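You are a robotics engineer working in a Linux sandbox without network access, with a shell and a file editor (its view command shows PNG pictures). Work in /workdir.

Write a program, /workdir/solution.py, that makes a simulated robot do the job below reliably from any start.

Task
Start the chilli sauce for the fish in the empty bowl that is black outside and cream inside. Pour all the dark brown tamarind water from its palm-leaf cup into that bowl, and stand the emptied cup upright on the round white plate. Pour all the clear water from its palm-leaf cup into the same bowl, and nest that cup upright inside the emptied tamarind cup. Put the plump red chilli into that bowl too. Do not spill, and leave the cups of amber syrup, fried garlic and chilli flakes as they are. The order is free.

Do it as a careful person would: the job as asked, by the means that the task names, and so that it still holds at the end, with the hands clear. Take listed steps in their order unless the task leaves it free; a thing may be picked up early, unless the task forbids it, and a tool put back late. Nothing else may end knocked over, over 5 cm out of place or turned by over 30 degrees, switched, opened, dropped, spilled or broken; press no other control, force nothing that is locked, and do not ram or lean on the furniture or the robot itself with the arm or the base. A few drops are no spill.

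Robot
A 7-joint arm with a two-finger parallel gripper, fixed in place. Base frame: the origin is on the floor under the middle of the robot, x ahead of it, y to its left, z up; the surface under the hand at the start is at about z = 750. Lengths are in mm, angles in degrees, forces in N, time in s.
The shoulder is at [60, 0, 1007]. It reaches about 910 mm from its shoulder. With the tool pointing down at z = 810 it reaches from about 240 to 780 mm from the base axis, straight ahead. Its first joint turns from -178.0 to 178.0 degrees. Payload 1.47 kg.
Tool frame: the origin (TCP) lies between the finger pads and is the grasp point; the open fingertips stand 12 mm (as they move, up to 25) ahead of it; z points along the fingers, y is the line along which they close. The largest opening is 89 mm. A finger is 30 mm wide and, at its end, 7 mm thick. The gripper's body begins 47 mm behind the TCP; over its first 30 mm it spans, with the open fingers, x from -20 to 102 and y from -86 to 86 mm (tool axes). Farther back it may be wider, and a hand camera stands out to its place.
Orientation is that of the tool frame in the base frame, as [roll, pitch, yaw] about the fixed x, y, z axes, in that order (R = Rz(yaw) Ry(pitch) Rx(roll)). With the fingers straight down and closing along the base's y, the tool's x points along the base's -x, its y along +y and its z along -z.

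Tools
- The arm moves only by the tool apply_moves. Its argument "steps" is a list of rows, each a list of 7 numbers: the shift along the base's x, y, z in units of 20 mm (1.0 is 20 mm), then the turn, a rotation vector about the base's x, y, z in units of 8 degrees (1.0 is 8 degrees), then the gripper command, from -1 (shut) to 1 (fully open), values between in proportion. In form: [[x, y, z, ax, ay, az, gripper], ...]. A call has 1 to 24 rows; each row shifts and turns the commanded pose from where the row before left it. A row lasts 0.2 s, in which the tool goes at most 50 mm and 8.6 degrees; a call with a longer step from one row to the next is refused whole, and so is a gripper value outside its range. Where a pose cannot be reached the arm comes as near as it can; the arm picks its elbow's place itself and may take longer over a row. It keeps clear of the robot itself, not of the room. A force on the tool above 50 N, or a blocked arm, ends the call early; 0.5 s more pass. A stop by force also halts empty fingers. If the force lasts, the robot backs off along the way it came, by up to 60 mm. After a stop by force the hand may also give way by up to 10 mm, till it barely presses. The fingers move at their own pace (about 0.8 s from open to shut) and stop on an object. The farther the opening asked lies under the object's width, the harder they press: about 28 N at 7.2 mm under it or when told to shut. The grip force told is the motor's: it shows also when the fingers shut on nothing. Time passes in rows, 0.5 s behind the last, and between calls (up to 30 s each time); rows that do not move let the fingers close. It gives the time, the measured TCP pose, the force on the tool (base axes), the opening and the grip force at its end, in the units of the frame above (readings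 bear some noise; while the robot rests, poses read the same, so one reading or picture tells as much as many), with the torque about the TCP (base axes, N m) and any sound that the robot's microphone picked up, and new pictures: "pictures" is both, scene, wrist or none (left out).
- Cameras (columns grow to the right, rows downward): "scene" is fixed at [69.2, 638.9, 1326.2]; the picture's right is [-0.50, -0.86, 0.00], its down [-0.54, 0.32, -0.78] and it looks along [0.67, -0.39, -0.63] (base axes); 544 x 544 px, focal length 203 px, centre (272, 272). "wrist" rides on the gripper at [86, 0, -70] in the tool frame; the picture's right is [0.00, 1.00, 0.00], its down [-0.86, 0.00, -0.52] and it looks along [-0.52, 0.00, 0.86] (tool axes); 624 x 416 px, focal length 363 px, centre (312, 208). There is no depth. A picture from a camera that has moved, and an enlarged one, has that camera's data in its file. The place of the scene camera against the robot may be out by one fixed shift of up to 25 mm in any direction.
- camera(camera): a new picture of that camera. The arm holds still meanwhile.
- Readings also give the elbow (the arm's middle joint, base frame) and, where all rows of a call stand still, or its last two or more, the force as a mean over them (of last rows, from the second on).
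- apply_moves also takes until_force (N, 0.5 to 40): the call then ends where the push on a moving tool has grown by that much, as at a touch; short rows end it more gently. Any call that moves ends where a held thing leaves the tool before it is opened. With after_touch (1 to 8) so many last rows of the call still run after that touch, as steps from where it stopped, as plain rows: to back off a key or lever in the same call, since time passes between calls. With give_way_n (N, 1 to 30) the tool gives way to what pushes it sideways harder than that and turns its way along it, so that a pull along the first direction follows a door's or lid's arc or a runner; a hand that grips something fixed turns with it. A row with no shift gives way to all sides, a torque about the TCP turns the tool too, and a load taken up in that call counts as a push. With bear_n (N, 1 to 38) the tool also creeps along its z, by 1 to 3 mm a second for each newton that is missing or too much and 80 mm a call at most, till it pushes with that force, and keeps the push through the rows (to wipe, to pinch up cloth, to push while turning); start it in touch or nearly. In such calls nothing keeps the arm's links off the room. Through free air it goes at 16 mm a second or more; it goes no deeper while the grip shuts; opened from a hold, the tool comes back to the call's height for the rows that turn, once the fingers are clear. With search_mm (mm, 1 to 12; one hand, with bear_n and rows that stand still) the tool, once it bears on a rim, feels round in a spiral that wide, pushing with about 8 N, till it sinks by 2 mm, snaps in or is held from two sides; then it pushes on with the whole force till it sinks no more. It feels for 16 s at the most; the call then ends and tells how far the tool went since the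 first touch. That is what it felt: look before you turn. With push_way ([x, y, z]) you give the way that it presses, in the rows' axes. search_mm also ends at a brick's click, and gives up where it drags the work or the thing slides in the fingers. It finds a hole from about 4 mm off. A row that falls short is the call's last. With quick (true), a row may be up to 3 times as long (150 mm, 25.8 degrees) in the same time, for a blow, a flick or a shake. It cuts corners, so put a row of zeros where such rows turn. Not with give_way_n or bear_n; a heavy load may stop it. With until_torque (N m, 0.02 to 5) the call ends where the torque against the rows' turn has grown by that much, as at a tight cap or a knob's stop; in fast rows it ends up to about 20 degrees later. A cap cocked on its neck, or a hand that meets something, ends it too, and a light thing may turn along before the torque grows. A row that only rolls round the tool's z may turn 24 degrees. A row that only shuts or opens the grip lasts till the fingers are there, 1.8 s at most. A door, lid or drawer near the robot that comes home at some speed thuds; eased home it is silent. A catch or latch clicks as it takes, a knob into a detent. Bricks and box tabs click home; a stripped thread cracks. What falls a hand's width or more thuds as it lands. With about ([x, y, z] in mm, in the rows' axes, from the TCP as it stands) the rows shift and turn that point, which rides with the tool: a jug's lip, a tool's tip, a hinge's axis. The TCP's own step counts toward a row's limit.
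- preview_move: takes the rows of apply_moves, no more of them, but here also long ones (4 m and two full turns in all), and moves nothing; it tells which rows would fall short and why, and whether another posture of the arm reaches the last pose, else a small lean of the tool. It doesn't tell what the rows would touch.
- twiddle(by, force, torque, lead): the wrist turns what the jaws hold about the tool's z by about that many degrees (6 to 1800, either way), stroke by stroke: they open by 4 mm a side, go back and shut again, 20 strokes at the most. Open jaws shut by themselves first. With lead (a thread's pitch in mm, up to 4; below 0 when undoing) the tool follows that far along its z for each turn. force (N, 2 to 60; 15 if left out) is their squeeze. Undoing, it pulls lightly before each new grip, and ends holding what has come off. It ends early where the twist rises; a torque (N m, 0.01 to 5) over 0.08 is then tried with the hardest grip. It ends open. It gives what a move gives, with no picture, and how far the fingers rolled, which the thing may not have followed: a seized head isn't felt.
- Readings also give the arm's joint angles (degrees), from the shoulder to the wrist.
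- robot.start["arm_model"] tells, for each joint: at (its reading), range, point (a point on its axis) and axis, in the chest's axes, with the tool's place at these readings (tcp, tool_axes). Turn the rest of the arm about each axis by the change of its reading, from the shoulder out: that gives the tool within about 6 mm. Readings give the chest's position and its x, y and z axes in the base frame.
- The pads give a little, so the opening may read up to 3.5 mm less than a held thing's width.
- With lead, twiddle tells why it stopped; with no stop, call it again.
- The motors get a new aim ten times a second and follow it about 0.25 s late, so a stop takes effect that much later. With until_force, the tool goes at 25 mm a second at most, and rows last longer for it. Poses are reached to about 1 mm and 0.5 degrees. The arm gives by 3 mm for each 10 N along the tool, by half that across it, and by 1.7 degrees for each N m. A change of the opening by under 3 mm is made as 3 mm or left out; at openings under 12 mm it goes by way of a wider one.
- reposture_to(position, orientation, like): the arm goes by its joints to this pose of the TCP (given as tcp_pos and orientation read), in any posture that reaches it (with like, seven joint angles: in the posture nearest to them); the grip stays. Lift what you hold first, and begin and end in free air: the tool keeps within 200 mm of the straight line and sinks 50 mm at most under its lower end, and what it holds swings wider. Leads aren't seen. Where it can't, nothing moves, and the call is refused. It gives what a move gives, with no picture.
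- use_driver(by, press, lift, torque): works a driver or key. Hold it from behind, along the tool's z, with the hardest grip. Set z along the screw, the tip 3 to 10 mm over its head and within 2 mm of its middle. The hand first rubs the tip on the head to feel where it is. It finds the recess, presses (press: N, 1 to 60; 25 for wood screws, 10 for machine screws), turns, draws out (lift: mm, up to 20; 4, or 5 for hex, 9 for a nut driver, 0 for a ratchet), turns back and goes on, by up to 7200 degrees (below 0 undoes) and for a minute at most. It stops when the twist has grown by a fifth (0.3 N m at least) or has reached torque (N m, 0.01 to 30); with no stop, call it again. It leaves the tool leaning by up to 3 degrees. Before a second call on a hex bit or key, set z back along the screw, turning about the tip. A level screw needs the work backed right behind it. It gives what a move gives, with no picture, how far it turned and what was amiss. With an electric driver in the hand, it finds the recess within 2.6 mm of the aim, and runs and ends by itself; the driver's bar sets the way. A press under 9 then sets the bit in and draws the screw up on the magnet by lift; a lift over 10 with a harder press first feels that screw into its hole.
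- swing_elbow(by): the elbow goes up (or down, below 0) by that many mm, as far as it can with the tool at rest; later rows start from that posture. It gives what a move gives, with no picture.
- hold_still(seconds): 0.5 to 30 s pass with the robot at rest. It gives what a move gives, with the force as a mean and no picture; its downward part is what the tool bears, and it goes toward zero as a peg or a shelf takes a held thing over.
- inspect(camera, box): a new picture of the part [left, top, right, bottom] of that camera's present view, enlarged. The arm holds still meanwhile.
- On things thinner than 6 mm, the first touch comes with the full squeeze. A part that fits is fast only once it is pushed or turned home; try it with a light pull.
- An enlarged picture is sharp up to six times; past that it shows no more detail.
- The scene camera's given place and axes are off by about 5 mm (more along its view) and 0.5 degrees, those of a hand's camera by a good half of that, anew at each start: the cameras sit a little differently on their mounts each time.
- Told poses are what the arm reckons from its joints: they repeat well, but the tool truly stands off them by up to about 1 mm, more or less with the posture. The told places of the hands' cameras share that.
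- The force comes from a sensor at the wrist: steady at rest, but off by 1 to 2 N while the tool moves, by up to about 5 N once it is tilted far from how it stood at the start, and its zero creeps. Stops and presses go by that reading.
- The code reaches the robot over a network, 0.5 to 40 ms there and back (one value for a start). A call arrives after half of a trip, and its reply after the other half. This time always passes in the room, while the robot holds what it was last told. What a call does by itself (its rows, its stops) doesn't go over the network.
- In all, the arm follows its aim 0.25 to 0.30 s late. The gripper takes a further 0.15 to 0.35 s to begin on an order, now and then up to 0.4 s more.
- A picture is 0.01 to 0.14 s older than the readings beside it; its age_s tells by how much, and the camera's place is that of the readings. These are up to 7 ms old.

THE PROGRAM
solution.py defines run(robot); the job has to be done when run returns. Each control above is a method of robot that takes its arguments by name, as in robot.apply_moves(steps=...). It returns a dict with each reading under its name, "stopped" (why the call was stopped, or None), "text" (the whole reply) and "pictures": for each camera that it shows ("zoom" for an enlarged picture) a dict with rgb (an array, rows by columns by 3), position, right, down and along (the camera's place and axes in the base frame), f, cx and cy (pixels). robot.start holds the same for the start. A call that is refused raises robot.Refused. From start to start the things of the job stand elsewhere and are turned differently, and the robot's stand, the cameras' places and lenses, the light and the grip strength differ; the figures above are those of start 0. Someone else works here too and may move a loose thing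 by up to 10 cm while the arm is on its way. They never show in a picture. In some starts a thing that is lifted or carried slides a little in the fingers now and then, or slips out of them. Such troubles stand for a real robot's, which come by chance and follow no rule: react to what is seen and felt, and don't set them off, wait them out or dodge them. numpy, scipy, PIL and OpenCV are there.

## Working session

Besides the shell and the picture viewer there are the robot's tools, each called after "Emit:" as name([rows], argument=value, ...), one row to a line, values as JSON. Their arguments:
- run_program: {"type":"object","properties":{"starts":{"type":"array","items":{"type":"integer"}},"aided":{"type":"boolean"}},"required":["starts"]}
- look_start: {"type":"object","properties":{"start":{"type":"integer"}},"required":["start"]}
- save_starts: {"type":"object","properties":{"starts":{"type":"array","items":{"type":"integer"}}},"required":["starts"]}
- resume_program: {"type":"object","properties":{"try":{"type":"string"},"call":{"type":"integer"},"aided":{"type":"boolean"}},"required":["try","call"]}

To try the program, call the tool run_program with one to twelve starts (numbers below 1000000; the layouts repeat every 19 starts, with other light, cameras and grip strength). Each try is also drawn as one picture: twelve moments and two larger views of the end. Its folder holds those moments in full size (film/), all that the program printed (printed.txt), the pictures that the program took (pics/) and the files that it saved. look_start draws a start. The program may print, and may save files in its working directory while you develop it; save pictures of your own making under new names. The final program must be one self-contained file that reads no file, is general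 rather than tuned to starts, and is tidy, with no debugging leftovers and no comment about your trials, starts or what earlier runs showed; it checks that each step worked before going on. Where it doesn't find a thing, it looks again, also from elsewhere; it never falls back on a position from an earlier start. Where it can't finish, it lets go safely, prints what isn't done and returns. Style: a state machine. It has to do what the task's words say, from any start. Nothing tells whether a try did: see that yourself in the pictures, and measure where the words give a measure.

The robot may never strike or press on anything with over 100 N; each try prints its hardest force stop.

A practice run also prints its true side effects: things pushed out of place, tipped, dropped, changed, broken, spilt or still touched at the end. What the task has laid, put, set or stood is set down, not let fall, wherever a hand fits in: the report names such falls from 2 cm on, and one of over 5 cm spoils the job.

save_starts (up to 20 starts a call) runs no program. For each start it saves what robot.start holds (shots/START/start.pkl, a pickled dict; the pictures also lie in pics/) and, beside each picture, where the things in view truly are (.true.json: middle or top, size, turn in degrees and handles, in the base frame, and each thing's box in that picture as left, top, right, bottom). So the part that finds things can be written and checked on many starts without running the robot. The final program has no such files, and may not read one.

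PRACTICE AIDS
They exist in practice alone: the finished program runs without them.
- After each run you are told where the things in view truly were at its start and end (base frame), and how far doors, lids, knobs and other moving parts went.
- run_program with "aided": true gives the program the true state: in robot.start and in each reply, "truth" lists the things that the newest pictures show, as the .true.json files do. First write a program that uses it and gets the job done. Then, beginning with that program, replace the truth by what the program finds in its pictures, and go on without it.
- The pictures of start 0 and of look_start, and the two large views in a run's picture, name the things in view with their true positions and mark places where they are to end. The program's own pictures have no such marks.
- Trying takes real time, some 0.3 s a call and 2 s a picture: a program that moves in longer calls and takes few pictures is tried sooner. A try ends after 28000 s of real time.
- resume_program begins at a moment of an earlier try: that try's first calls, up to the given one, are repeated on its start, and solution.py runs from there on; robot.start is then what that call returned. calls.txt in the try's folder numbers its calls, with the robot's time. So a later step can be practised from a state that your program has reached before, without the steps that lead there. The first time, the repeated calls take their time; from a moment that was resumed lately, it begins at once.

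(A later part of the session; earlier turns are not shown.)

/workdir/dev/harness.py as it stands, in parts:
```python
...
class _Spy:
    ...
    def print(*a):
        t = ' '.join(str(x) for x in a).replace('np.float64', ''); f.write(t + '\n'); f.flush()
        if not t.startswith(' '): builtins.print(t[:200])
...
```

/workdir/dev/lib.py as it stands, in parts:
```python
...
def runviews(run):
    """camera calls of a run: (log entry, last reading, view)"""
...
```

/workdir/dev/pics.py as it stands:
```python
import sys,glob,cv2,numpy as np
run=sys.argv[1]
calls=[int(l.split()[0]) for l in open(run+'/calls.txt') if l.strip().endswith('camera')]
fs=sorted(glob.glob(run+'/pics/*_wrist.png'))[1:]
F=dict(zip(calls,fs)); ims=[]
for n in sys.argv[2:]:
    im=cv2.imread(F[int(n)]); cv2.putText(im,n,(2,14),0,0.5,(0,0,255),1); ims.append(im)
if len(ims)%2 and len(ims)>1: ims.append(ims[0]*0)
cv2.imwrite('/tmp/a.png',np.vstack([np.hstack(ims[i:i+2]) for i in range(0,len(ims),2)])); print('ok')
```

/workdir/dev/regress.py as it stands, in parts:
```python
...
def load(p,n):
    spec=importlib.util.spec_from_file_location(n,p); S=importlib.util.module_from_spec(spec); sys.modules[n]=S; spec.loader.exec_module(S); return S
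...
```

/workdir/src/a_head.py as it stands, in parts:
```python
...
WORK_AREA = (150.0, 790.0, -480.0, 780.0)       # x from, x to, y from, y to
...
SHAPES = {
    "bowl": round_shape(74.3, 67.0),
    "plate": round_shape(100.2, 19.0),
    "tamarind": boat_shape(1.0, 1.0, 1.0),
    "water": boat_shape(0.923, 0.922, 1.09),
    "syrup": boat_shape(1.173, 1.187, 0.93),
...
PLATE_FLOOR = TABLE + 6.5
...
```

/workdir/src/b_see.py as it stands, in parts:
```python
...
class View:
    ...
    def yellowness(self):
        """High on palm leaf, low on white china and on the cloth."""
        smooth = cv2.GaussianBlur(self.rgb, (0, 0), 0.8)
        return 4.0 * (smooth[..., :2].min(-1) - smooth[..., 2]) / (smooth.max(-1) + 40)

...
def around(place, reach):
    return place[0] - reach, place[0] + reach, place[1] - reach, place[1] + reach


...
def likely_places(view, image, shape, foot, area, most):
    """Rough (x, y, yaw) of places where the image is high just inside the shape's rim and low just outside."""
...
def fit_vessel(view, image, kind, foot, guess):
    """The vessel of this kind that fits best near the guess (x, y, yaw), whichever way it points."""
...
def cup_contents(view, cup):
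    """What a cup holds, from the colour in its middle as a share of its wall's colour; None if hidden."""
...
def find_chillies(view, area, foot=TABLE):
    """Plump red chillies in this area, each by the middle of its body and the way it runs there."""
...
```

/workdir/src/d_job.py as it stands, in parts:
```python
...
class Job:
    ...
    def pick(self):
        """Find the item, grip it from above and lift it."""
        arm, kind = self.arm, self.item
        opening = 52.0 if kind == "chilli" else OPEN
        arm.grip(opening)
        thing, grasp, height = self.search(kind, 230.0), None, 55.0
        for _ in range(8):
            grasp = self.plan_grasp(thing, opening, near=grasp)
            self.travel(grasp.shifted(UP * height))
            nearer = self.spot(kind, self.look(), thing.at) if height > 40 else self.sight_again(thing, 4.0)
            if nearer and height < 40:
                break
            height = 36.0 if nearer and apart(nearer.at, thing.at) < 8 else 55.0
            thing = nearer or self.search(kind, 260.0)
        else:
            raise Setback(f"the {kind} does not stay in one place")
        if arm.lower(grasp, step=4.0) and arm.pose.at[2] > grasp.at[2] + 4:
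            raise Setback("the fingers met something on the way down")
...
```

```bash
cd /workdir && sed -n 97,113p runs/068_start8/calls.txt | cut -c1-80; python3 dev/pics.py runs/068_start8 $(grep camera runs/068_start8/calls.txt | awk '$1>=98 && $1<=117{print $1}' | head -6)
```

```text
97 170.9 s apply_moves
98 171.0 s camera
99 175.1 s apply_moves
100 175.2 s camera
101 179.1 s apply_moves
102 180.8 s apply_moves
103 180.8 s camera
104 183.2 s apply_moves
105 187.4 s apply_moves
106 188.4 s apply_moves
107 189.5 s apply_moves
108 189.6 s camera
109 191.0 s apply_moves
110 192.2 s apply_moves
111 192.2 s camera
112 194.0 s apply_moves
113 195.1 s apply_moves
ok
```

View /tmp/a.png

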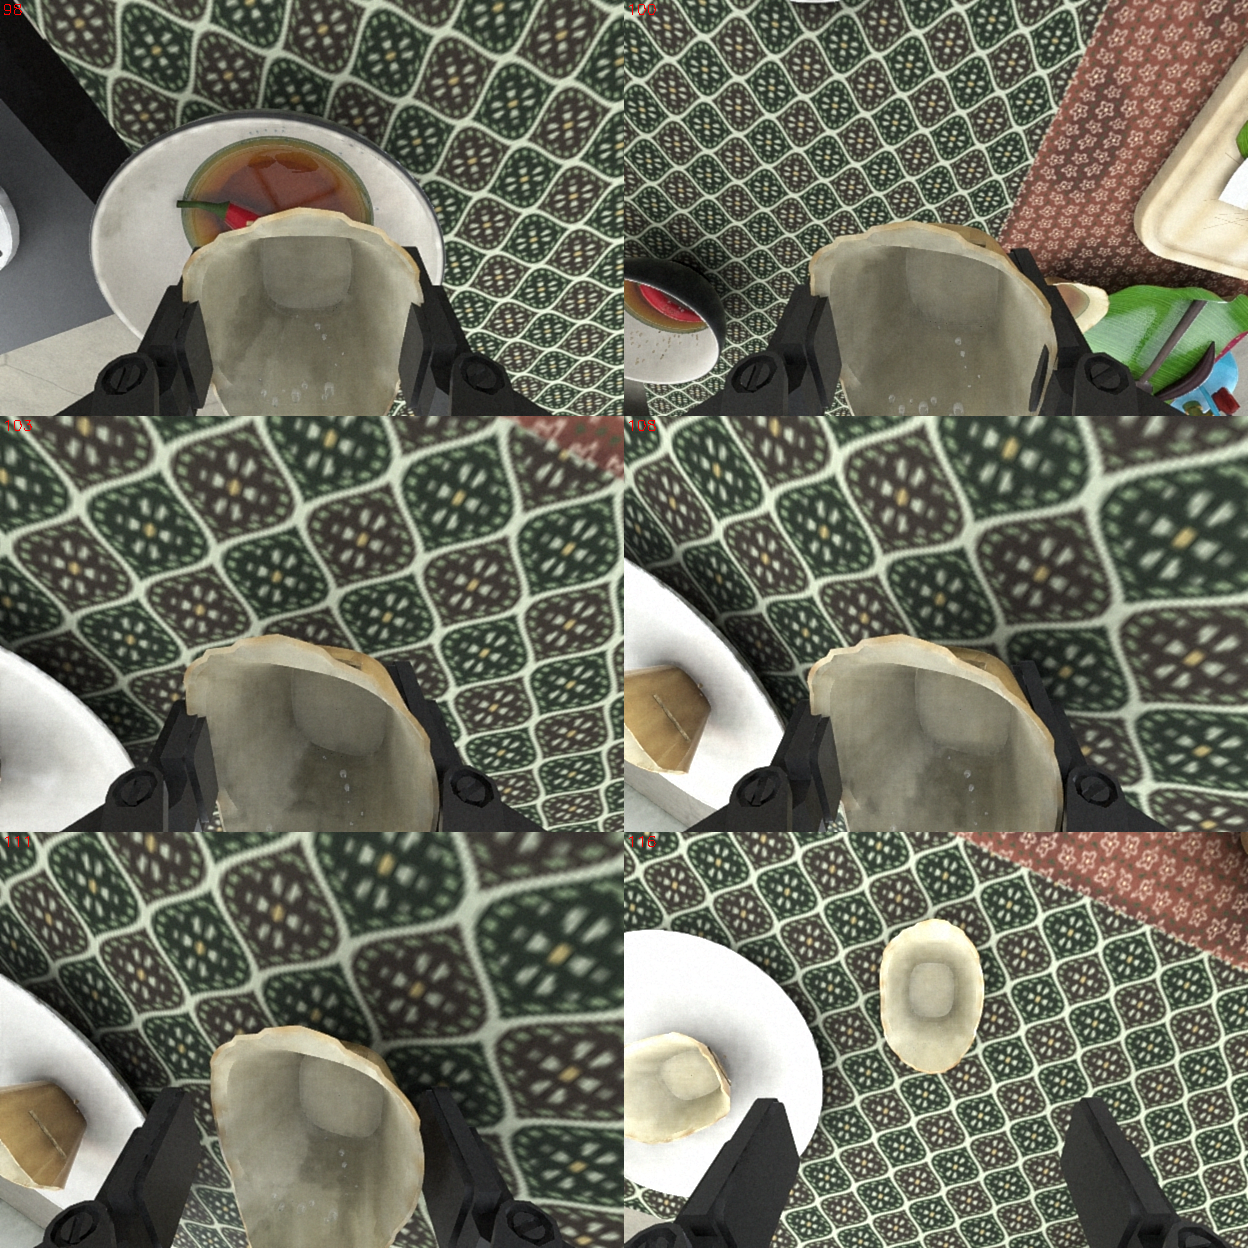

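Emit:
run_program(starts=[20,65,1086,1009,1001,1093,26,1050])

```text
start 20: the program ran to its end; ended at 379 s after 238 calls; force stops 0; side effects: none; picture: runs/074_start20/film.png
truly, at the start (base frame, mm): tamarind cup middle [620.0, 214.0, 772.0], turned 5.0 degrees; cereal bowl middle [321.0, -62.0, 784.0], turned -139.0 degrees; side plate middle [405.0, 219.0, 760.0], turned 116.0 degrees; water cup middle [542.0, 16.0, 774.0], turned 175.0 degrees; plump red chilli middle [592.0, -196.0, 759.0], turned -4.0 degrees
truly, at the end (base frame, mm): tamarind cup middle [406.0, 221.0, 778.0], turned 122.0 degrees; cereal bowl middle [320.0, -62.0, 784.0], turned -140.0 degrees; side plate middle [405.0, 219.0, 760.0], turned 116.0 degrees; water cup middle [407.0, 221.0, 786.0], turned 122.0 degrees; plump red chilli middle [323.0, -62.0, 772.0], turned -7.0 degrees; cap middle [637.0, 521.0, 1034.0], turned -90.0 degrees; garlic cup middle [626.0, 370.0, 770.0], turned 28.0 degrees; palm syrup cup middle [662.0, -46.0, 770.0], turned -110.0 degrees; small banana leaf middle [772.0, 255.0, 771.0], its own corners [[715.0, 347.0, 775.0], [714.0, 170.0, 774.0], [828.0, 165.0, 770.0], [838.0, 341.0, 770.0]], 100% lying open
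pick: the tamarind cannot be found
pick: the tamarind cannot be found
pick: the tamarind cannot be found
pick: the tamarind cannot be found
pick: the tamarind cannot be found
pick: the tamarind cannot be found

start 65: the program ran to its end; ended at 246 s after 146 calls; force stops 0; side effects: none; picture: runs/074_start65/film.png
truly, at the start (base frame, mm): tamarind cup middle [582.0, 274.0, 772.0], turned 2.0 degrees; cereal bowl middle [273.0, -92.0, 784.0], turned 97.0 degrees; side plate middle [359.0, 317.0, 760.0], turned -43.0 degrees; water cup middle [605.0, 148.0, 774.0], turned 16.0 degrees; plump red chilli middle [395.0, -233.0, 759.0], turned 138.0 degrees
truly, at the end (base frame, mm): tamarind cup middle [357.0, 322.0, 778.0], turned 139.0 degrees; cereal bowl middle [272.0, -91.0, 784.0], turned 98.0 degrees; side plate middle [359.0, 317.0, 760.0], turned -43.0 degrees; water cup middle [358.0, 322.0, 786.0], turned 139.0 degrees; plump red chilli middle [269.0, -91.0, 771.0], turned 148.0 degrees; palm syrup cup middle [662.0, 4.0, 770.0], turned -110.0 degrees

start 1086: the program ran to its end; ended at 240 s after 141 calls; force stops 0; side effects: none; picture: runs/074_start1086/film.png
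truly, at the start (base frame, mm): tamarind cup middle [633.0, 312.0, 772.0], turned -104.0 degrees; cereal bowl middle [421.0, 3.0, 784.0], turned -6.0 degrees; side plate middle [335.0, 519.0, 760.0], turned -149.0 degrees; water cup middle [501.0, 268.0, 774.0], turned 2.0 degrees; plump red chilli middle [326.0, -169.0, 759.0], turned 68.0 degrees
truly, at the end (base frame, mm): tamarind cup middle [333.0, 521.0, 778.0], turned -28.0 degrees; cereal bowl middle [421.0, 3.0, 784.0], turned -6.0 degrees; side plate middle [335.0, 519.0, 760.0], turned -149.0 degrees; water cup middle [333.0, 521.0, 786.0], turned -28.0 degrees; plump red chilli middle [417.0, 7.0, 771.0], turned -171.0 degrees; palm syrup cup middle [662.0, 4.0, 770.0], turned -110.0 degrees; cap middle [637.0, 571.0, 1034.0], turned -90.0 degrees; garlic cup middle [626.0, 420.0, 770.0], turned 28.0 degrees

start 1009: the program ran to its end; ended at 250 s after 151 calls; force stops 0; side effects: none; picture: runs/074_start1009/film.png
truly, at the start (base frame, mm): tamarind cup middle [574.0, 274.0, 772.0], turned 153.0 degrees; cereal bowl middle [327.0, 159.0, 784.0], turned 151.0 degrees; side plate middle [309.0, 516.0, 760.0], turned 42.0 degrees; water cup middle [522.0, 136.0, 774.0], turned -27.0 degrees; plump red chilli middle [558.0, -259.0, 759.0], turned -98.0 degrees
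truly, at the end (base frame, mm): tamarind cup middle [309.0, 515.0, 778.0], turned -23.0 degrees; cereal bowl middle [327.0, 159.0, 784.0], turned 151.0 degrees; side plate middle [309.0, 516.0, 760.0], turned 42.0 degrees; water cup middle [308.0, 515.0, 786.0], turned -25.0 degrees; plump red chilli middle [330.0, 160.0, 772.0], turned 34.0 degrees; palm syrup cup middle [662.0, 4.0, 770.0], turned -110.0 degrees; cap middle [637.0, 571.0, 1034.0], turned -90.0 degrees

start 1001: the program ran to its end; ended at 370 s after 245 calls; force stops 0; side effects: none; picture: runs/074_start1001/film.png
truly, at the start (base frame, mm): tamarind cup middle [512.0, 340.0, 772.0], turned -90.0 degrees; cereal bowl middle [433.0, 134.0, 784.0], turned -91.0 degrees; side plate middle [306.0, 334.0, 760.0], turned 86.0 degrees; water cup middle [549.0, -58.0, 774.0], turned -105.0 degrees; plump red chilli middle [392.0, -138.0, 759.0], turned 166.0 degrees; cap middle [637.0, 521.0, 1034.0], turned -90.0 degrees
truly, at the end (base frame, mm): tamarind cup middle [301.0, 333.0, 778.0], turned -38.0 degrees; cereal bowl middle [433.0, 134.0, 784.0], turned -91.0 degrees; side plate middle [306.0, 334.0, 760.0], turned 86.0 degrees; water cup middle [301.0, 334.0, 786.0], turned -36.0 degrees; plump red chilli middle [430.0, 133.0, 771.0], turned -160.0 degrees; cap middle [637.0, 521.0, 1034.0], turned -90.0 degrees; garlic cup middle [626.0, 370.0, 770.0], turned 28.0 degrees; palm syrup cup middle [662.0, -46.0, 770.0], turned -110.0 degrees; small banana leaf middle [772.0, 255.0, 771.0], its own corners [[715.0, 347.0, 775.0], [714.0, 170.0, 774.0], [828.0, 165.0, 770.0], [838.0, 341.0, 770.0]], 100% lying open

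start 1093: the program ran to its end; ended at 226 s after 143 calls; force stops 0; side effects: none; picture: runs/074_start1093/film.png
truly, at the start (base frame, mm): tamarind cup middle [683.0, 312.0, 772.0], turned -104.0 degrees; cereal bowl middle [480.0, 220.0, 784.0], turned -58.0 degrees; side plate middle [378.0, 468.0, 760.0], turned 159.0 degrees; water cup middle [668.0, 181.0, 774.0], turned -53.0 degrees; plump red chilli middle [393.0, -82.0, 759.0], turned -31.0 degrees
truly, at the end (base frame, mm): tamarind cup middle [380.0, 471.0, 778.0], turned -32.0 degrees; cereal bowl middle [480.0, 220.0, 784.0], turned -58.0 degrees; side plate middle [378.0, 468.0, 760.0], turned 159.0 degrees; water cup middle [379.0, 471.0, 786.0], turned -34.0 degrees; plump red chilli middle [483.0, 221.0, 771.0], turned 33.0 degrees; palm syrup cup middle [712.0, 4.0, 770.0], turned -110.0 degrees

start 26: the program ran to its end; ended at 284 s after 178 calls; force stops 0; side effects: none; picture: runs/074_start26/film.png
truly, at the start (base frame, mm): tamarind cup middle [466.0, 355.0, 772.0], turned -86.0 degrees; cereal bowl middle [457.0, 150.0, 784.0], turned -71.0 degrees; side plate middle [408.0, 607.0, 760.0], turned -106.0 degrees; water cup middle [618.0, 197.0, 774.0], turned -122.0 degrees; plump red chilli middle [561.0, -148.0, 759.0], turned -118.0 degrees
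truly, at the end (base frame, mm): tamarind cup middle [396.0, 585.0, 778.0], turned -25.0 degrees; cereal bowl middle [456.0, 150.0, 784.0], turned -71.0 degrees; side plate middle [408.0, 607.0, 760.0], turned -106.0 degrees; water cup middle [395.0, 585.0, 786.0], turned -27.0 degrees; plump red chilli middle [453.0, 149.0, 771.0], turned -160.0 degrees; palm syrup cup middle [662.0, 54.0, 770.0], turned -110.0 degrees
park: the arm fell short of its goal
back_off: the arm fell short of its goal
park: the thing slipped out of the fingers

start 1050: the program ran to its end; ended at 276 s after 181 calls; force stops 0; side effects: none; picture: runs/074_start1050/film.png
truly, at the start (base frame, mm): tamarind cup middle [621.0, 347.0, 772.0], turned -72.0 degrees; cereal bowl middle [424.0, 76.0, 784.0], turned -5.0 degrees; side plate middle [383.0, 495.0, 760.0], turned -116.0 degrees; water cup middle [615.0, 221.0, 774.0], turned -169.0 degrees; plump red chilli middle [278.0, 29.0, 759.0], turned 169.0 degrees
truly, at the end (base frame, mm): tamarind cup middle [384.0, 497.0, 778.0], turned -32.0 degrees; cereal bowl middle [424.0, 76.0, 784.0], turned -5.0 degrees; side plate middle [383.0, 495.0, 760.0], turned -116.0 degrees; water cup middle [383.0, 498.0, 786.0], turned -32.0 degrees; plump red chilli middle [421.0, 77.0, 772.0], turned -171.0 degrees; palm syrup cup middle [662.0, 54.0, 770.0], turned -110.0 degrees
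pick: the chilli does not stay in one place
```

```bash
cd /workdir; for s in 20 1001 26 1050; do echo "== $s"; sed 's/ t [0-9.]* J.*//' runs/074_start$s/log.txt | tr '\n' ';' | sed 's/;  */; /g; s/sight_again/sa/g; s/tamarind/T/g' | cut -c1-3600; echo; done
```

```text
== 20
 > survey None call 0; > choose None call 8; > pick chilli call 8; spot 11 chilli 1.00 0.88; spot 14 chilli 1.00 0.79; sa 16 chilli 1.00 0.78 0.3; > lay_chilli chilli call 23; sa 25 bowl 0.90 0.70 1.3; sa 27 bowl 0.92 0.66 0.5; spot 33 bowl 0.98 0.79; chilli_shows_in 33 True; > choose chilli call 33; > pick T call 33; spot 36 T 0.96 1.00; spot 39 T 0.96 1.00; sa 41 T 0.95 1.00 0.2; > pour T call 46; sa 48 bowl 0.97 0.59 2.5; sa 50 bowl 1.00 0.40 0.6; holds_liquid 55 False; > stand T call 55; sa 58 plate 0.99 0.42 1.3; sa 60 plate 1.00 0.37 0.4; touch_down 61 -0.3; likeness 65 3:0.96; spot 69 plate 0.96 1.00; > choose T call 71; > pick T call 71; spot 74 NONE T; spot 76 T 0.90 1.00; spot 79 NONE T; spot 82 NONE T; spot 84 NONE T; spot 86 NONE T; spot 88 NONE T; spot 90 NONE T; spot 92 NONE T;pick: the T cannot be found; > check T call 93; spot 95 bowl 0.95 1.00; chilli_shows_in 95 True; spot 97 plate 0.98 1.00; > choose T call 99; > pick T call 99; spot 102 NONE T; spot 104 NONE T; spot 106 NONE T;pick: the T cannot be found; > check T call 107; spot 109 bowl 0.95 1.00; chilli_shows_in 109 True; spot 111 plate 0.98 1.00; > choose T call 113; > pick T call 113; spot 116 NONE T; spot 118 NONE T; spot 120 NONE T;pick: the T cannot be found; > check T call 121; spot 123 bowl 0.96 1.00; chilli_shows_in 123 True; spot 125 plate 0.97 1.00; > choose T call 127; > pick T call 127; spot 130 NONE T; spot 132 NONE T; spot 134 NONE T;pick: the T cannot be found; > check T call 135; spot 137 bowl 0.95 1.00; chilli_shows_in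 137 True; spot 139 plate 0.98 1.00; > choose T call 141; > pick T call 141; spot 144 NONE T; spot 146 NONE T; spot 148 NONE T;pick: the T cannot be found; > check T call 149; spot 151 bowl 0.97 1.00; chilli_shows_in 151 True; spot 153 plate 0.98 1.00; > choose T call 155; > pick T call 155; spot 158 NONE T; spot 160 NONE T; spot 162 NONE T;pick: the T cannot be found; > check T call 163; spot 165 bowl 0.97 1.00; chilli_shows_in 165 True; spot 167 plate 0.97 1.00; gap_share 169 0.00 sup 0.91; > choose T call 169; > pick water call 169; spot 172 water 0.89 1.00; spot 175 water 0.90 1.00; sa 177 water 0.92 1.00 0.0; > pour water call 182; sa 184 bowl 0.94 0.61 2.3; sa 186 bowl 0.99 0.44 0.1; holds_liquid 191 False; > park water call 191; touch_down 196 0.0; likeness 200 3:0.91; > choose water call 202; > pick water call 202; spot 205 water 0.93 1.00; spot 207 water 0.85 1.00; sa 209 water 0.93 1.00 0.5; > nest water call 214; sa 216 T 0.66 0.56 1.5; sa 218 T 0.94 0.46 0.8; likeness 219 1:0.59; likeness 222 1:0.58; touch_down 223 -0.2; likeness 224 1:0.59; likeness 228 3:0.91; spot 232 plate 0.98 1.00; gap_share 232 0.39 sup 0.93; > choose water call 232; > check None call 232; spot 234 bowl 0.96 1.00; chilli_shows_in 234 True; spot 236 plate 0.97 1.00; gap_share 236 0.40 sup 0.92; > retire None call 236;

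== 1001
 > survey None call 0; > choose None call 8; > pick chilli call 8; spot 11 chilli 1.00 0.95; spot 13 chilli 1.00 0.94; sa 15 GONE chilli; spot 17 chilli 1.00 0.92; spot 19 chilli 1.00 0.92; spot 22 chilli 1.00 0.94; sa 24 chilli 1.00 0.94 0.4; > lay_chilli chilli call 31; sa 33 bowl 0.99 0.70 0.7; sa 35 bowl 0.99 0.67 0.2; spot 41 bowl 1.00 0.78; chilli_shows_in 41 True; > choose chilli call 41; > pick T call 41; spot 44 T 0.94 1.00; spot 47 T 0.95 1.00; sa 49 T 0.94 1.00 0.3; > pour T call 54; sa 56 bowl 1.00 0.59 1.5; sa 58 bowl 1.00 0.39 0.5; holds_liquid 63 False; > stand T call 63; sa 66 plate 1.00 0.41 0.4; sa 68 plate 0.99 0.38 0.5; touch_down 69 -0.2; likeness 73 3:0.76; spot 77 plate 0.99 1.00; gap_share 77 0.00 sup 0.97; > choose T call 77; > pick water call 77; spot 80 water 0.93 1.00; spot 83 water 0.91 1.00; sa 85 water 0.91 1.00 0.3; > pour water call 90; sa 92 bowl 1.00 0.53 1.4; sa 94 bowl 1.00 0.46 0.6; level_cup 100 roll -12; holds_liquid 101 False; > park water call 101; level_cup 105 roll -12; touch_down 106 0.2; likeness 110 3:0.69; > choose water call 112; > pick water call 112; spot 116 water 0.92 1.00; spot 118 water 0.90 1.00; sa 120 water 0.93 1.00 0.2; > nest water call 125; sa 127 T 0.95 0.54 0.8; sa 129 T 0.95 0.46 0.1; likeness 130 1:0.07; > park water call 130; level_cup 137 roll -12; touch_down 138 -2.3; likeness 142 3:0.84; > choose water call 144; > pick water call 144; spot 147 water 0.92 1.00; spot 149 water 0.92 1.00; sa 151 water 0.92 1.00 0.2; > nest water call 156; sa 158 T 0.95 0.54 0.6; sa 160 T 0.95 0.46 0.3; likeness 161 1:0.49; likeness 164 1:0.44; touch_down 167 0.7; likeness 168 1:0.10; > park water call 168; touch_down 174 0.3; likeness 178 3:0.62; > choose water call 180; > pick water call 180; spot 183 water 0.92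 1.00; spot 185 water 0.92 1.00; sa 187 water 0.92 1.00 0.4; > nest water call 192; sa 194 T 0.95 0.54 2.2; sa 196 T 0.95 0.46 0.2; likeness 197 1:-0.05; > park water call 197; touch_down 203 -0.2; likeness 207 3:0.83; > choose water call 209; > pick water call 209; spot 212 water 0.93 1.00; spot 214 water 0.91 1.00; sa 216 water 0.92 1.00 0.4; > nest water call 221; sa 223 T 0.95 0.54 2.7; sa 225 T 0.95 0.46 0.8; likeness 226 1:0.57; likeness 229 1:0.49; touch_down 230 0.4; likeness 231 1:0.51; likeness 235 3:0.92; spot 239 plate 0.99 1.00; gap_share 239 0.57 sup 0.95; > choose water call 239; > check None call 239; spot 241 bowl 1.00 1.00; chilli_shows_in 241 True; spot 243 plate 0.99 1.00; gap_share 243 0.56 sup 0.95; > retire None call 243;

== 26
 > survey None call 0; > choose None call 8; > pick chilli call 8; spot 11 chilli 1.00 0.93; spot 14 chilli 1.00 0.94; sa 16 chilli 1.00 0.90 0.9; > lay_chilli chilli call 23; sa 25 bowl 0.99 0.71 0.2; sa 27 bowl 0.99 0.67 0.2; spot 33 bowl 0.99 0.80; chilli_shows_in 33 True; > choose chilli call 33; > pick T call 33; spot 36 T 0.96 1.00; spot 39 T 0.94 1.00; sa 41 T 0.94 1.00 0.2; > pour T call 46; sa 48 bowl 1.00 0.59 0.7; sa 50 bowl 1.00 0.42 0.6; holds_liquid 55 False; > stand T call 55; sa 58 plate 0.99 0.46 1.1; level_cup 60 roll -11; sa 62 plate 0.99 0.42 0.2; level_cup 62 roll -11; touch_down 65 1.3; likeness 69 3:0.87; spot 74 plate 0.99 1.00; gap_share 74 0.00 sup 0.98; > choose T call 74; > pick water call 74; spot 77 water 0.94 1.00; spot 80 water 0.92 1.00; sa 82 water 0.93 1.00 0.2; > pour water call 87; sa 89 bowl 0.99 0.63 0.7; sa 91 bowl 1.00 0.46 0.5; holds_liquid 96 False; > park water call 96; touch_down 103 3.0; likeness 107 3:0.71; > choose water call 109; > pick water call 109; spot 112 water 0.94 1.00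; spot 114 water 0.92 1.00; sa 116 water 0.93 1.00 0.6; > nest water call 121; sa 123 T 0.96 0.60 0.8; sa 125 T 0.95 0.49 0.5; level_cup 127 roll 14; likeness 128 1:0.02; > park water call 128; # 129 out of reach, approached as far as the arm can: row 3 (row 3: the arm is stretched; short by 9.0 mm and 0.0 degrees);park: the arm fell short of its goal; # 130 out of reach, approached as far as the arm can: row 4 (row 4: the arm is stretched; short by 7.0 mm and 0.0 degrees);back_off: the arm fell short of its goal; > park water call 130; # 133 STOPPED stopped in row 3: the held thing left the tool; the commanded pose is now the measured one;park: the thing slipped out of the fingers; > check water call 136; spot 138 bowl 1.00 0.80; chilli_shows_in 138 True; spot 140 plate 0.99 0.84; gap_share 140 0.00 sup 0.98; > choose water call 140; > pick water call 140; spot 143 water 0.92 0.69; spot 145 water 0.88 1.00; spot 147 water 0.92 1.00; sa 149 water 0.94 1.00 0.3; > nest water call 154; sa 156 T 0.97 0.54 1.4; sa 158 T 0.97 0.46 0.4; likeness 159 1:0.86; likeness 162 1:0.86; touch_down 163 0.1; likeness 164 1:0.72; likeness 168 3:0.97; spot 172 plate 0.99 1.00; gap_share 172 0.47 sup 0.98; > choose water call 172; > check None call 172; spot 174 bowl 0.97 1.00; chilli_shows_in 174 True; spot 176 plate 0.99 1.00; gap_share 176 0.47 sup 0.97; > retire None call 176;

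== 1050
 > survey None call 0; > choose None call 8; > pick chilli call 8; spot 11 chilli 1.00 0.92; spot 14 chilli 1.00 0.92; spot 18 chilli 1.00 0.74; spot 22 chilli 1.00 0.89; sa 24 GONE chilli; spot 27 chilli 1.00 0.80; spot 30 chilli 1.00 0.89; sa 32 GONE chilli; spot 35 chilli 1.00 0.80; spot 38 chilli 1.00 0.89; sa 40 GONE chilli; spot 43 chilli 1.00 0.79;pick: the chilli does not stay in one place; > check chilli call 44; spot 46 bowl 0.99 0.82; chilli_shows_in 46 False; spot 48 plate 0.99 0.84; > choose chilli call 50; > pick chilli call 50; spot 53 chilli 1.00 0.83; spot 56 chilli 1.00 0.87; sa 58 chilli 1.00 0.74 3.3; > lay_chilli chilli call 65; sa 67 bowl 0.95 0.71 0.3; sa 69 bowl 1.00 0.68 0.3; spot 75 bowl 0.98 0.80; chilli_shows_in 75 True; > choose chilli call 75; > pick T call 75; spot 78 T 0.97 1.00; spot 81 T 0.95 1.00; sa 83 T 0.95 1.00 0.2; > pour T call 88; sa 90 bowl 1.00 0.60 1.4; sa 92 bowl 1.00 0.40 0.4; holds_liquid 97 False; > stand T call 97; sa 100 plate 0.98 0.44 0.7; sa 102 plate 0.98 0.42 0.5; touch_down 103 -0.6; likeness 107 3:0.93; spot 111 plate 0.99 1.00; gap_share 111 0.00 sup 0.97; > choose T call 111; > pick water call 111; spot 114 water 0.92 1.00; spot 117 water 0.89 1.00; sa 119 water 0.94 1.00 0.2; > pour water call 124; sa 126 bowl 0.99 0.62 1.2; sa 128 bowl 1.00 0.46 0.2; holds_liquid 133 False; > park water call 133; touch_down 138 -0.1; likeness 142 3:0.77; > choose water call 144; > pick water call 144; spot 148 water 0.93 1.00; spot 150 water 0.90 1.00; sa 152 water 0.90 1.00 0.1; > nest water call 157; sa 159 T 0.96 0.54 0.4; sa 161 T 0.95 0.46 0.2; likeness 162 1:0.52; likeness 165 1:0.35; touch_down 166 0.0; likeness 167 1:0.35; likeness 171 3:0.93; spot 175 plate 0.99 1.00; gap_share 175 0.61 sup 0.97; > choose water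 call 175; > check None call 175; spot 177 bowl 0.99 1.00; chilli_shows_in 177 True; spot 179 plate 0.99 1.00; gap_share 179 0.61 sup 0.97; > retire None call 179;
```

```bash
cd /workdir && python3 dev/pics.py runs/074_start20 71 76 79 82 99 169; cp /tmp/a.png /tmp/b.png; python3 dev/pics.py runs/074_start1050 14 18 22 24 27 58; cat > dev/t1.py <<'E'
exec(open('/workdir/dev/lib.py').read())
for e,l,mk in runviews('runs/074_start20'):
    if e['n'] in (69,71,76,79,82,99,169,216,218):
        v=mk(); im=v.yellowness(); c=fit_vessel(v,im,'tamarind',PLATE_FLOOR,(406,221,122))
        print(e['n'],c.at,'%.0f %.2f %.2f'%(c.yaw,c.support,c.seen),cup_contents(v,c),v.eye,np.round(likely_places(v,im,SHAPES['tamarind'],PLATE_FLOOR,around((405,219),50),4)))
for e,l,mk in runviews('runs/074_start1050'):
    if 10<e['n']<60:
        v=mk(); print(e['n'],np.array(l['tcp_pos']),l['orientation'],[(c.at,round(c.yaw),round(c.seen,2)) for c in find_chillies(v,WORK_AREA)])
E
python3 dev/t1.py
```

```text
ok
ok
69 [408.93 220.87 756.5 ] -62 0.38 1.00 water [ 462.7   257.26 1044.43] [[405. 239.  90.]
 [425. 207. 150.]]
71 [406.71 221.41 756.5 ] 122 0.75 1.00 nothing [439.7  242.87 941.73] [[423. 209. 150.]
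 [388. 224. 150.]]
76 [406.71 221.16 756.5 ] 123 0.90 1.00 nothing [441.4  243.56 948.73] [[408. 222. 120.]]
79 [407.3  220.53 756.5 ] 122 0.93 1.00 nothing [359.73 294.02 908.25] [[418. 212. 135.]
 [390. 207.  60.]]
82 [407.31 221.54 756.5 ] 123 0.70 1.00 nothing [ 460.49  257.44 1041.43] [[423. 209. 150.]
 [388. 224. 150.]
 [415. 234.  60.]
 [395. 204.  60.]]
99 [406.65 221.01 756.5 ] 123 0.83 1.00 nothing [440.2  243.47 941.63] [[420. 212. 150.]]
169 [406.56 221.34 756.5 ] 123 0.91 1.00 nothing [439.71 243.38 942.33] [[408. 222. 120.]]
216 [407.49 221.32 756.5 ] 123 0.44 1.00 water [454.06 151.3  955.74] [[385. 257.  30.]
 [408. 234.  90.]
 [315. 257. 150.]]
218 [407.5  222.23 756.5 ] 120 0.50 0.99 nothing [454.35 149.09 925.55] [[410. 227. 105.]
 [340. 239.   0.]
 [415. 284.  75.]]
11 [297.4  23.5 919.1] [-179.6, 0.2, 5.5] [(array([287.52,  22.05, 750.  ]), 168, 0.92)]
14 [287.4  22.2 832.2] [179.8, 5.8, -12.4] [(array([306.58,  67.82, 750.  ]), 157, 0.92)]
18 [306.6  67.9 832.7] [179.8, -0.2, -23.5] [(array([303.39,  85.16, 750.  ]), 138, 0.74)]
22 [303.6  85.1 832. ] [-179.7, 0.1, -42.1] [(array([307.67,  81.52, 750.  ]), 148, 0.89)]
24 [307.3  81.9 813.6] [179.7, -0.1, -31.7] [(array([303.21,  85.97, 750.  ]), 135, 0.7)]
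27 [330.5  89.2 946. ] [-179.9, -0.1, 18.0] [(array([302.93,  85.39, 750.  ]), 139, 0.8)]
30 [302.7  84.8 832.5] [179.9, 0.1, -40.6] [(array([307.52,  81.78, 750.  ]), 147, 0.89)]
32 [307.6  81.8 813.4] [-180.0, -0.1, -32.6] [(array([303.78,  85.32, 750.  ]), 136, 0.71)]
35 [330.1  88.6 945.1] [179.8, -0.1, 18.2] [(array([302.91,  85.21, 750.  ]), 140, 0.8)]
38 [303.2  85.7 832.6] [-180.0, 0.2, -40.1] [(array([307.36,  82.13, 750.  ]), 147, 0.89)]
40 [306.8  82.1 813.3] [-179.7, -0.2, -32.6] [(array([303.95,  85.14, 750.  ]), 137, 0.71)]
43 [330.8  89.2 945.9] [179.8, -0.2, 18.3] [(array([303.18,  85.08, 750.  ]), 140, 0.79)]
46 [424.7  76.5 928.1] [-180.0, -5.7, 11.5] []
48 [356.7 454.6 950. ] [179.7, -24.8, 57.2] []
50 [357.4 454.5 895.4] [-179.7, -25.0, 56.5] []
53 [314.1  89.3 918.9] [-179.9, -0.3, 19.4] [(array([304.3 ,  84.32, 750.  ]), 142, 0.83)]
56 [303.9  84.1 833.1] [-179.8, 0.2, -38.1] [(array([306.85,  82.29, 750.  ]), 146, 0.87)]
58 [307.1  82.7 813.5] [179.9, -0.1, -34.8] [(array([304.39,  84.45, 750.  ]), 138, 0.74)]
```

View /tmp/b.png

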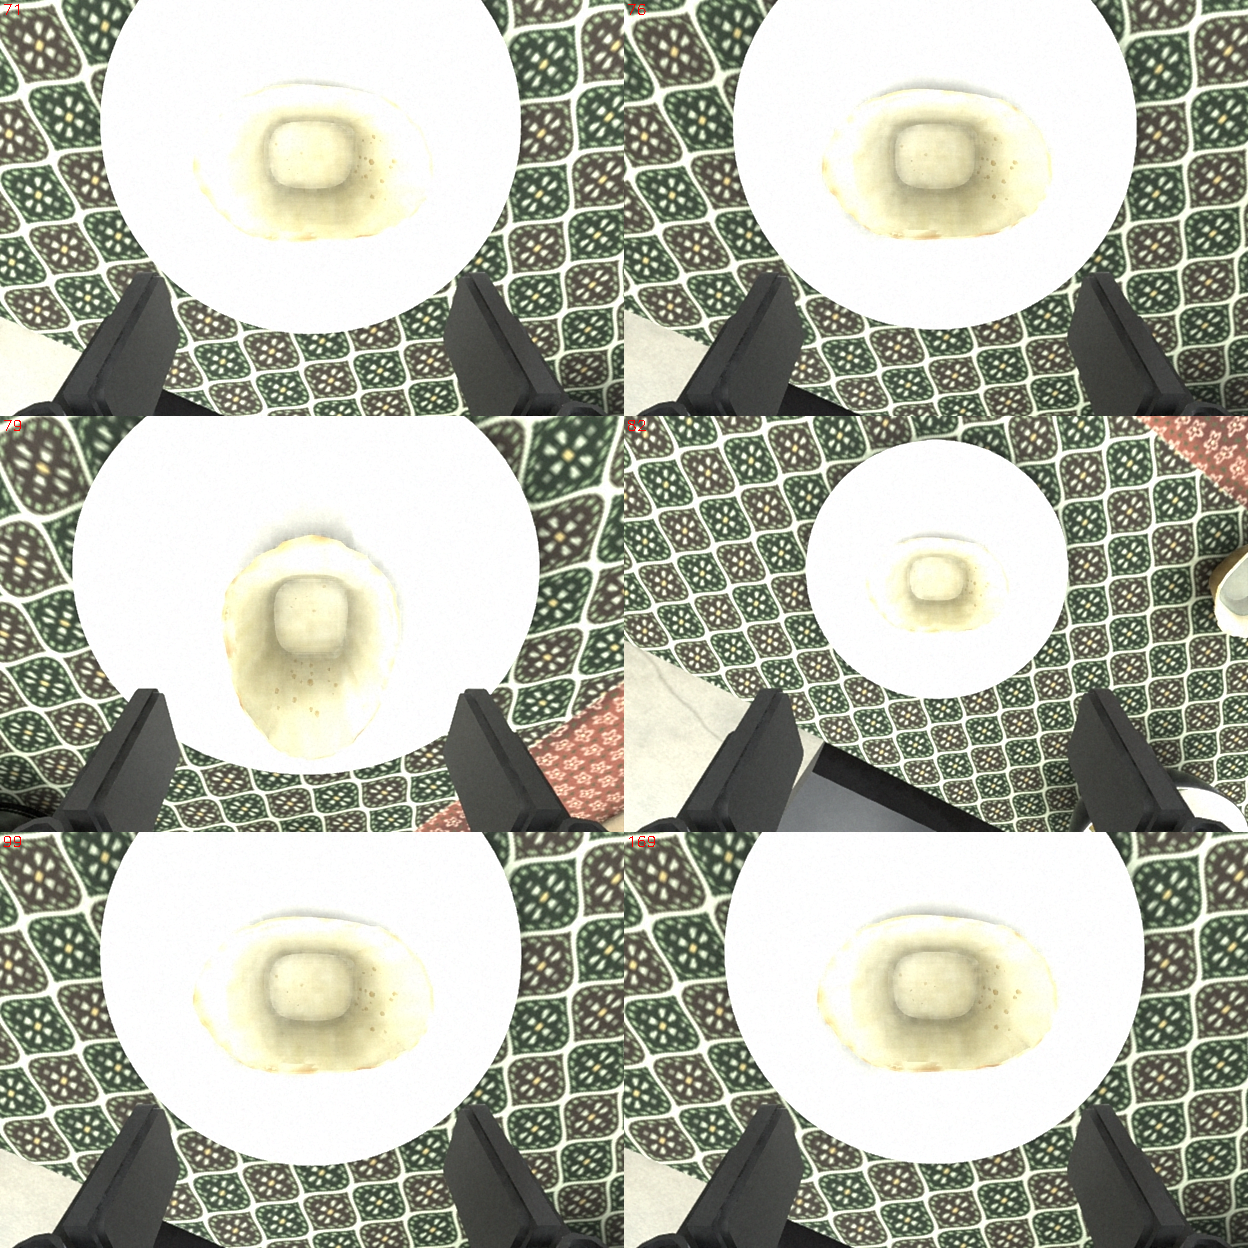

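View /tmp/a.png

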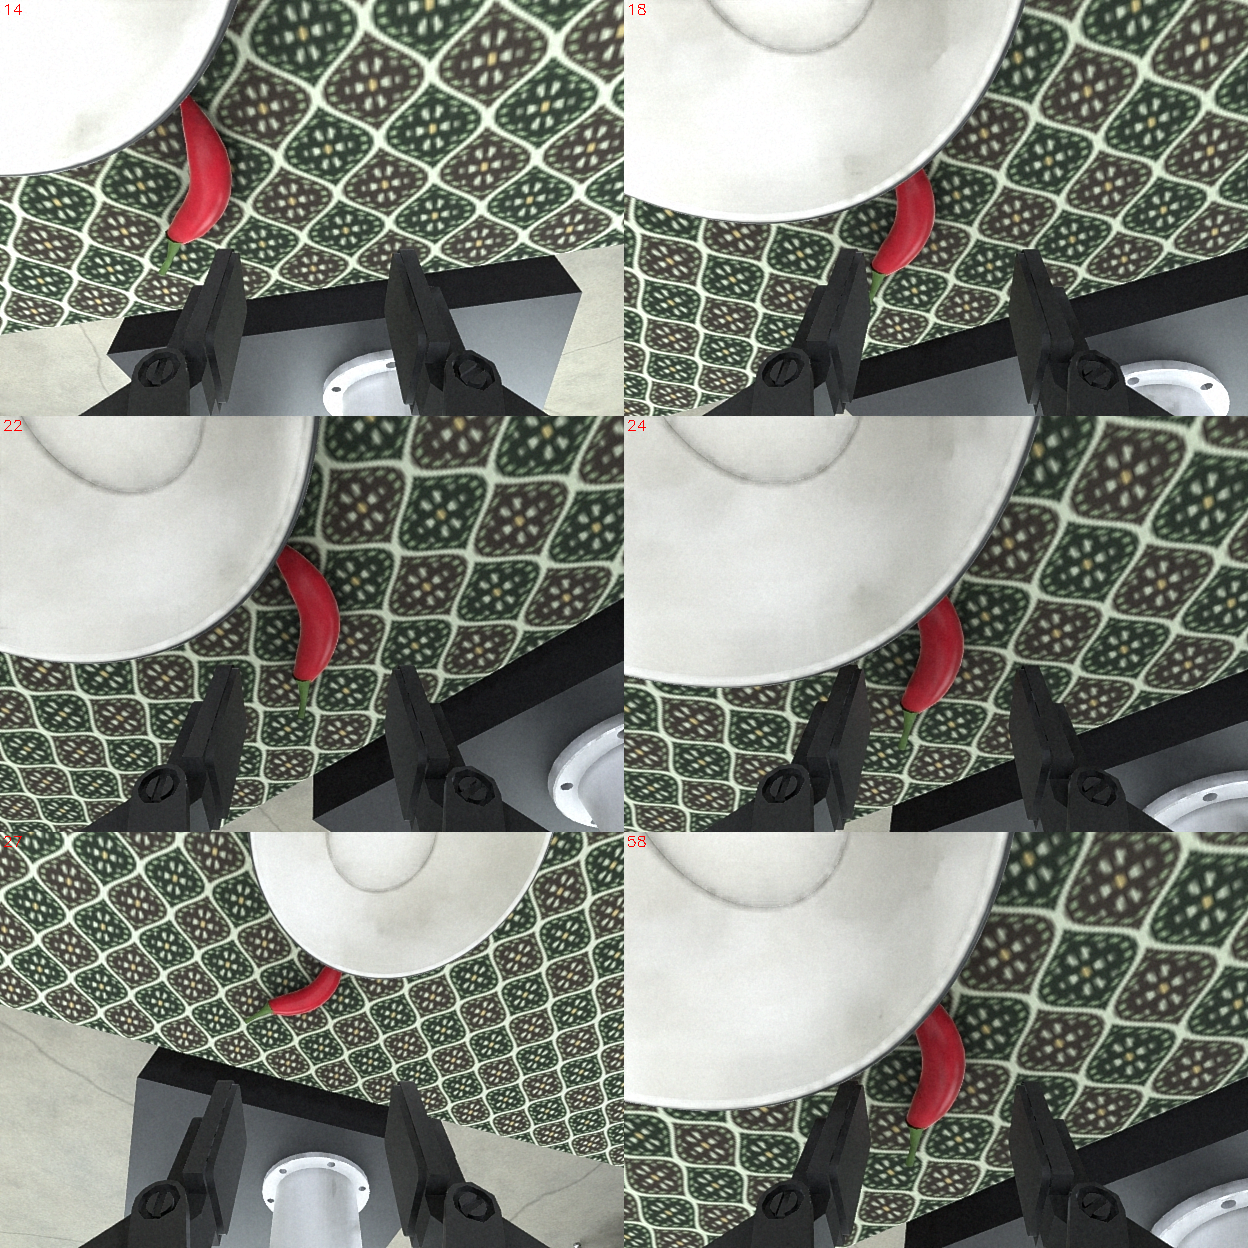

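```bash
cd /workdir && python3 - <<'E'
import pickle,numpy as np
np.set_printoptions(suppress=True, precision=1, linewidth=170)
L=pickle.load(open('runs/074_start26/log.pkl','rb'))
for e in L[118:138]:
    r=e['reply']
    if 'tcp_pos' in r: print(e['n'],e['state'],r['clock'],r['tcp_pos'],r['orientation'],r['width'],r['grasp_force'],r['contact_force'],r['joint angles'])
L=pickle.load(open('runs/074_start1001/log.pkl','rb'))
for e in L[120:232]:
    r=e['reply']
    if 'tcp_pos' in r and e['held']: print(e['n'],e['state'],r['clock'],r['tcp_pos'],r['width'],r['grasp_force'],r['contact_force'])
E
python3 dev/pics.py runs/074_start26 119 123 125 128 143 145;cp /tmp/a.png /tmp/b.png; python3 dev/pics.py runs/074_start1001 123 130 154 168 190 197
```

```text
119 pick 199.0 [430.1, 425.5, 795.7] [-179.9, 0.3, 48.4] 59.2 28.2 [0.0, -0.1, 0.7] [76.6, 34.9, -31.4, 104.2, 23.9, 47.9, -15.0]
121 pick 201.6 [429.2, 425.6, 887.2] [-179.9, 0.3, 48.4] 59.2 27.6 [-0.1, -0.1, 0.0] [79.7, 26.7, -36.0, 100.5, 18.1, 59.0, -11.3]
122 nest 205.6 [393.1, 585.6, 882.6] [-179.6, 0.2, 152.2] 58.8 27.9 [0.0, -0.4, 0.6] [67.8, 47.6, -12.9, 62.0, 9.7, 71.7, -96.2]
124 nest 207.3 [391.9, 585.8, 852.3] [179.8, 0.3, 152.7] 57.5 28.0 [-0.1, -0.1, 0.2] [68.0, 48.2, -12.2, 66.0, 9.6, 66.5, -96.7]
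127 nest 209.6 [391.8, 585.5, 851.6] [-170.1, 0.4, 152.6] 57.5 27.9 [0.2, 0.0, 0.6] [62.3, 73.5, -10.2, 18.3, 8.9, 98.3, -93.5]
129 park 210.9 [391.0, 584.3, 860.3] [-170.1, 0.4, 152.6] 57.5 28.0 [0.2, 0.1, 0.4] [62.2, 72.9, -9.7, 18.1, 8.3, 99.1, -93.4]
130 park 212.2 [389.9, 583.1, 878.1] [-170.4, 0.4, 152.6] 57.5 27.7 [-0.1, -0.1, 0.4] [62.0, 70.1, -7.1, 20.1, 5.8, 99.5, -93.1]
131 park 215.1 [470.2, 460.2, 963.9] [-166.2, 0.2, 138.7] 54.8 25.3 [-0.4, 0.1, 0.0] [50.0, 49.3, -3.8, 43.2, 2.4, 101.4, -91.4]
133 park 216.5 [467.9, 456.7, 956.8] [-166.2, 0.3, 131.5] 44.8 0.0 [0.1, -0.4, 0.8] [49.8, 46.7, -4.4, 48.7, 4.1, 98.4, -85.0]
134 park 217.8 [467.9, 456.8, 956.8] [-166.2, 0.3, 131.5] 40.8 0.1 [0.1, -0.4, 0.8] [49.8, 46.7, -4.3, 48.7, 4.1, 98.4, -85.0]
135 park 219.3 [467.9, 456.8, 956.8] [-166.2, 0.3, 131.5] 36.8 0.0 [0.1, -0.3, 0.6] [49.8, 46.7, -4.3, 48.7, 4.1, 98.4, -85.0]
136 park 220.7 [467.7, 457.0, 966.7] [-166.2, 0.3, 131.5] 36.8 0.1 [-0.2, -0.1, 0.3] [49.6, 47.3, -4.2, 46.1, 4.1, 100.4, -84.9]
137 check 225.3 [441.0, 145.1, 927.3] [180.0, -12.4, 20.9] 36.8 0.2 [0.0, -0.5, 0.5] [34.4, -17.7, -13.4, 145.2, -6.4, 39.8, 4.8]
125 pick 198.9 [478.4, 401.5, 887.6] 59.3 27.6 [-0.2, 0.1, 0.0]
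126 nest 202.9 [302.8, 332.2, 882.6] 58.8 28.2 [0.1, 0.2, -0.2]
128 nest 204.5 [303.4, 332.4, 853.3] 58.8 27.8 [-0.3, 0.3, 0.3]
131 park 206.2 [303.7, 332.7, 876.1] 58.8 27.8 [0.0, 0.0, 0.4]
132 park 209.3 [485.1, 393.4, 969.3] 58.1 27.8 [-0.4, 0.2, -0.2]
134 park 213.3 [480.5, 399.7, 876.2] 58.1 27.9 [0.0, 0.2, 0.0]
135 park 215.1 [479.8, 400.3, 820.8] 58.1 28.4 [-0.4, 0.0, 0.2]
137 park 216.9 [477.7, 403.6, 820.4] 58.1 27.7 [-0.5, 0.0, -0.1]
138 park 222.5 [477.5, 403.4, 793.4] 58.1 27.9 [-0.1, 0.3, 0.7]
156 pick 242.4 [479.3, 400.7, 887.8] 59.3 28.4 [-0.1, 0.3, 0.1]
157 nest 246.3 [302.4, 332.2, 882.3] 59.3 27.5 [0.2, 0.4, 0.4]
159 nest 248.0 [303.9, 332.3, 852.5] 59.3 27.5 [-0.2, 0.2, 0.0]
162 nest 250.9 [303.6, 332.2, 816.1] 59.3 27.4 [0.1, 0.0, 0.0]
163 nest 255.7 [303.5, 332.7, 812.0] 59.3 27.5 [-0.2, -0.3, 0.1]
165 nest 257.1 [303.6, 332.8, 809.1] 59.3 28.3 [-0.4, 0.0, 0.3]
166 nest 258.3 [303.7, 332.9, 808.9] 59.3 27.7 [-0.2, 0.1, 0.6]
167 nest 259.6 [303.7, 332.9, 808.6] 59.3 28.2 [-0.3, 0.0, 0.9]
169 park 261.6 [303.7, 332.7, 876.0] 59.3 27.8 [-0.1, 0.3, -0.2]
170 park 264.8 [486.7, 394.4, 969.3] 59.3 28.2 [-0.2, 0.3, 0.8]
172 park 267.5 [504.8, 425.5, 876.4] 58.8 28.0 [-0.8, 0.2, 0.0]
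173 park 269.2 [504.9, 425.2, 822.0] 58.8 28.1 [0.0, 0.1, -0.2]
174 park 274.5 [504.9, 425.3, 796.5] 58.8 27.4 [-0.3, 0.2, 0.0]
192 pick 295.7 [506.2, 421.9, 888.8] 59.3 27.5 [-0.2, -0.1, 0.1]
193 nest 299.0 [303.3, 332.3, 882.6] 58.8 28.3 [0.1, 0.1, 0.4]
195 nest 300.7 [303.3, 332.1, 853.0] 58.8 27.4 [-0.2, -0.1, 0.5]
198 park 302.4 [303.5, 332.1, 876.1] 58.8 27.4 [-0.1, 0.2, -0.1]
199 park 305.5 [485.9, 394.6, 969.8] 58.8 27.6 [0.5, -0.2, 0.1]
201 park 309.5 [479.9, 399.9, 876.6] 58.8 27.9 [-0.2, 0.0, 0.0]
202 park 311.2 [479.4, 399.7, 821.2] 58.8 27.9 [-0.1, 0.3, 0.1]
203 park 316.5 [480.1, 399.9, 796.1] 58.8 27.2 [-0.2, 0.0, 0.3]
221 pick 336.2 [480.3, 398.2, 888.1] 59.3 28.0 [-0.6, -0.1, 0.0]
222 nest 340.2 [302.8, 332.6, 882.5] 59.3 28.3 [-0.2, 0.0, -0.1]
224 nest 341.9 [302.9, 332.7, 852.9] 59.3 27.8 [-0.6, 0.0, 0.1]
227 nest 344.9 [303.1, 332.8, 816.9] 59.3 27.4 [-0.5, 0.1, 0.3]
228 nest 349.7 [302.5, 332.8, 811.4] 59.3 27.7 [-0.4, 0.1, 0.0]
230 nest 351.5 [302.5, 333.0, 808.1] 59.3 27.9 [-0.5, -0.2, 1.1]Traceback (most recent call last):
  File "/workdir/dev/pics.py", line 7, in <module>
    im=cv2.imread(F[int(n)]); cv2.putText(im,n,(2,14),0,0.5,(0,0,255),1); ims.append(im)
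                  ~^^^^^^^^
KeyError: 119
Traceback (most recent call last):
  File "/workdir/dev/pics.py", line 7, in <module>
    im=cv2.imread(F[int(n)]); cv2.putText(im,n,(2,14),0,0.5,(0,0,255),1); ims.append(im)
                  ~^^^^^^^^
KeyError: 123
```

```bash
cd /workdir && python3 dev/pics.py runs/074_start26 120 123 125 128 132 143;cp /tmp/a.png /tmp/b.png; python3 dev/pics.py runs/074_start1001 124 130 155 168 191 197
```

```text
ok
ok
```

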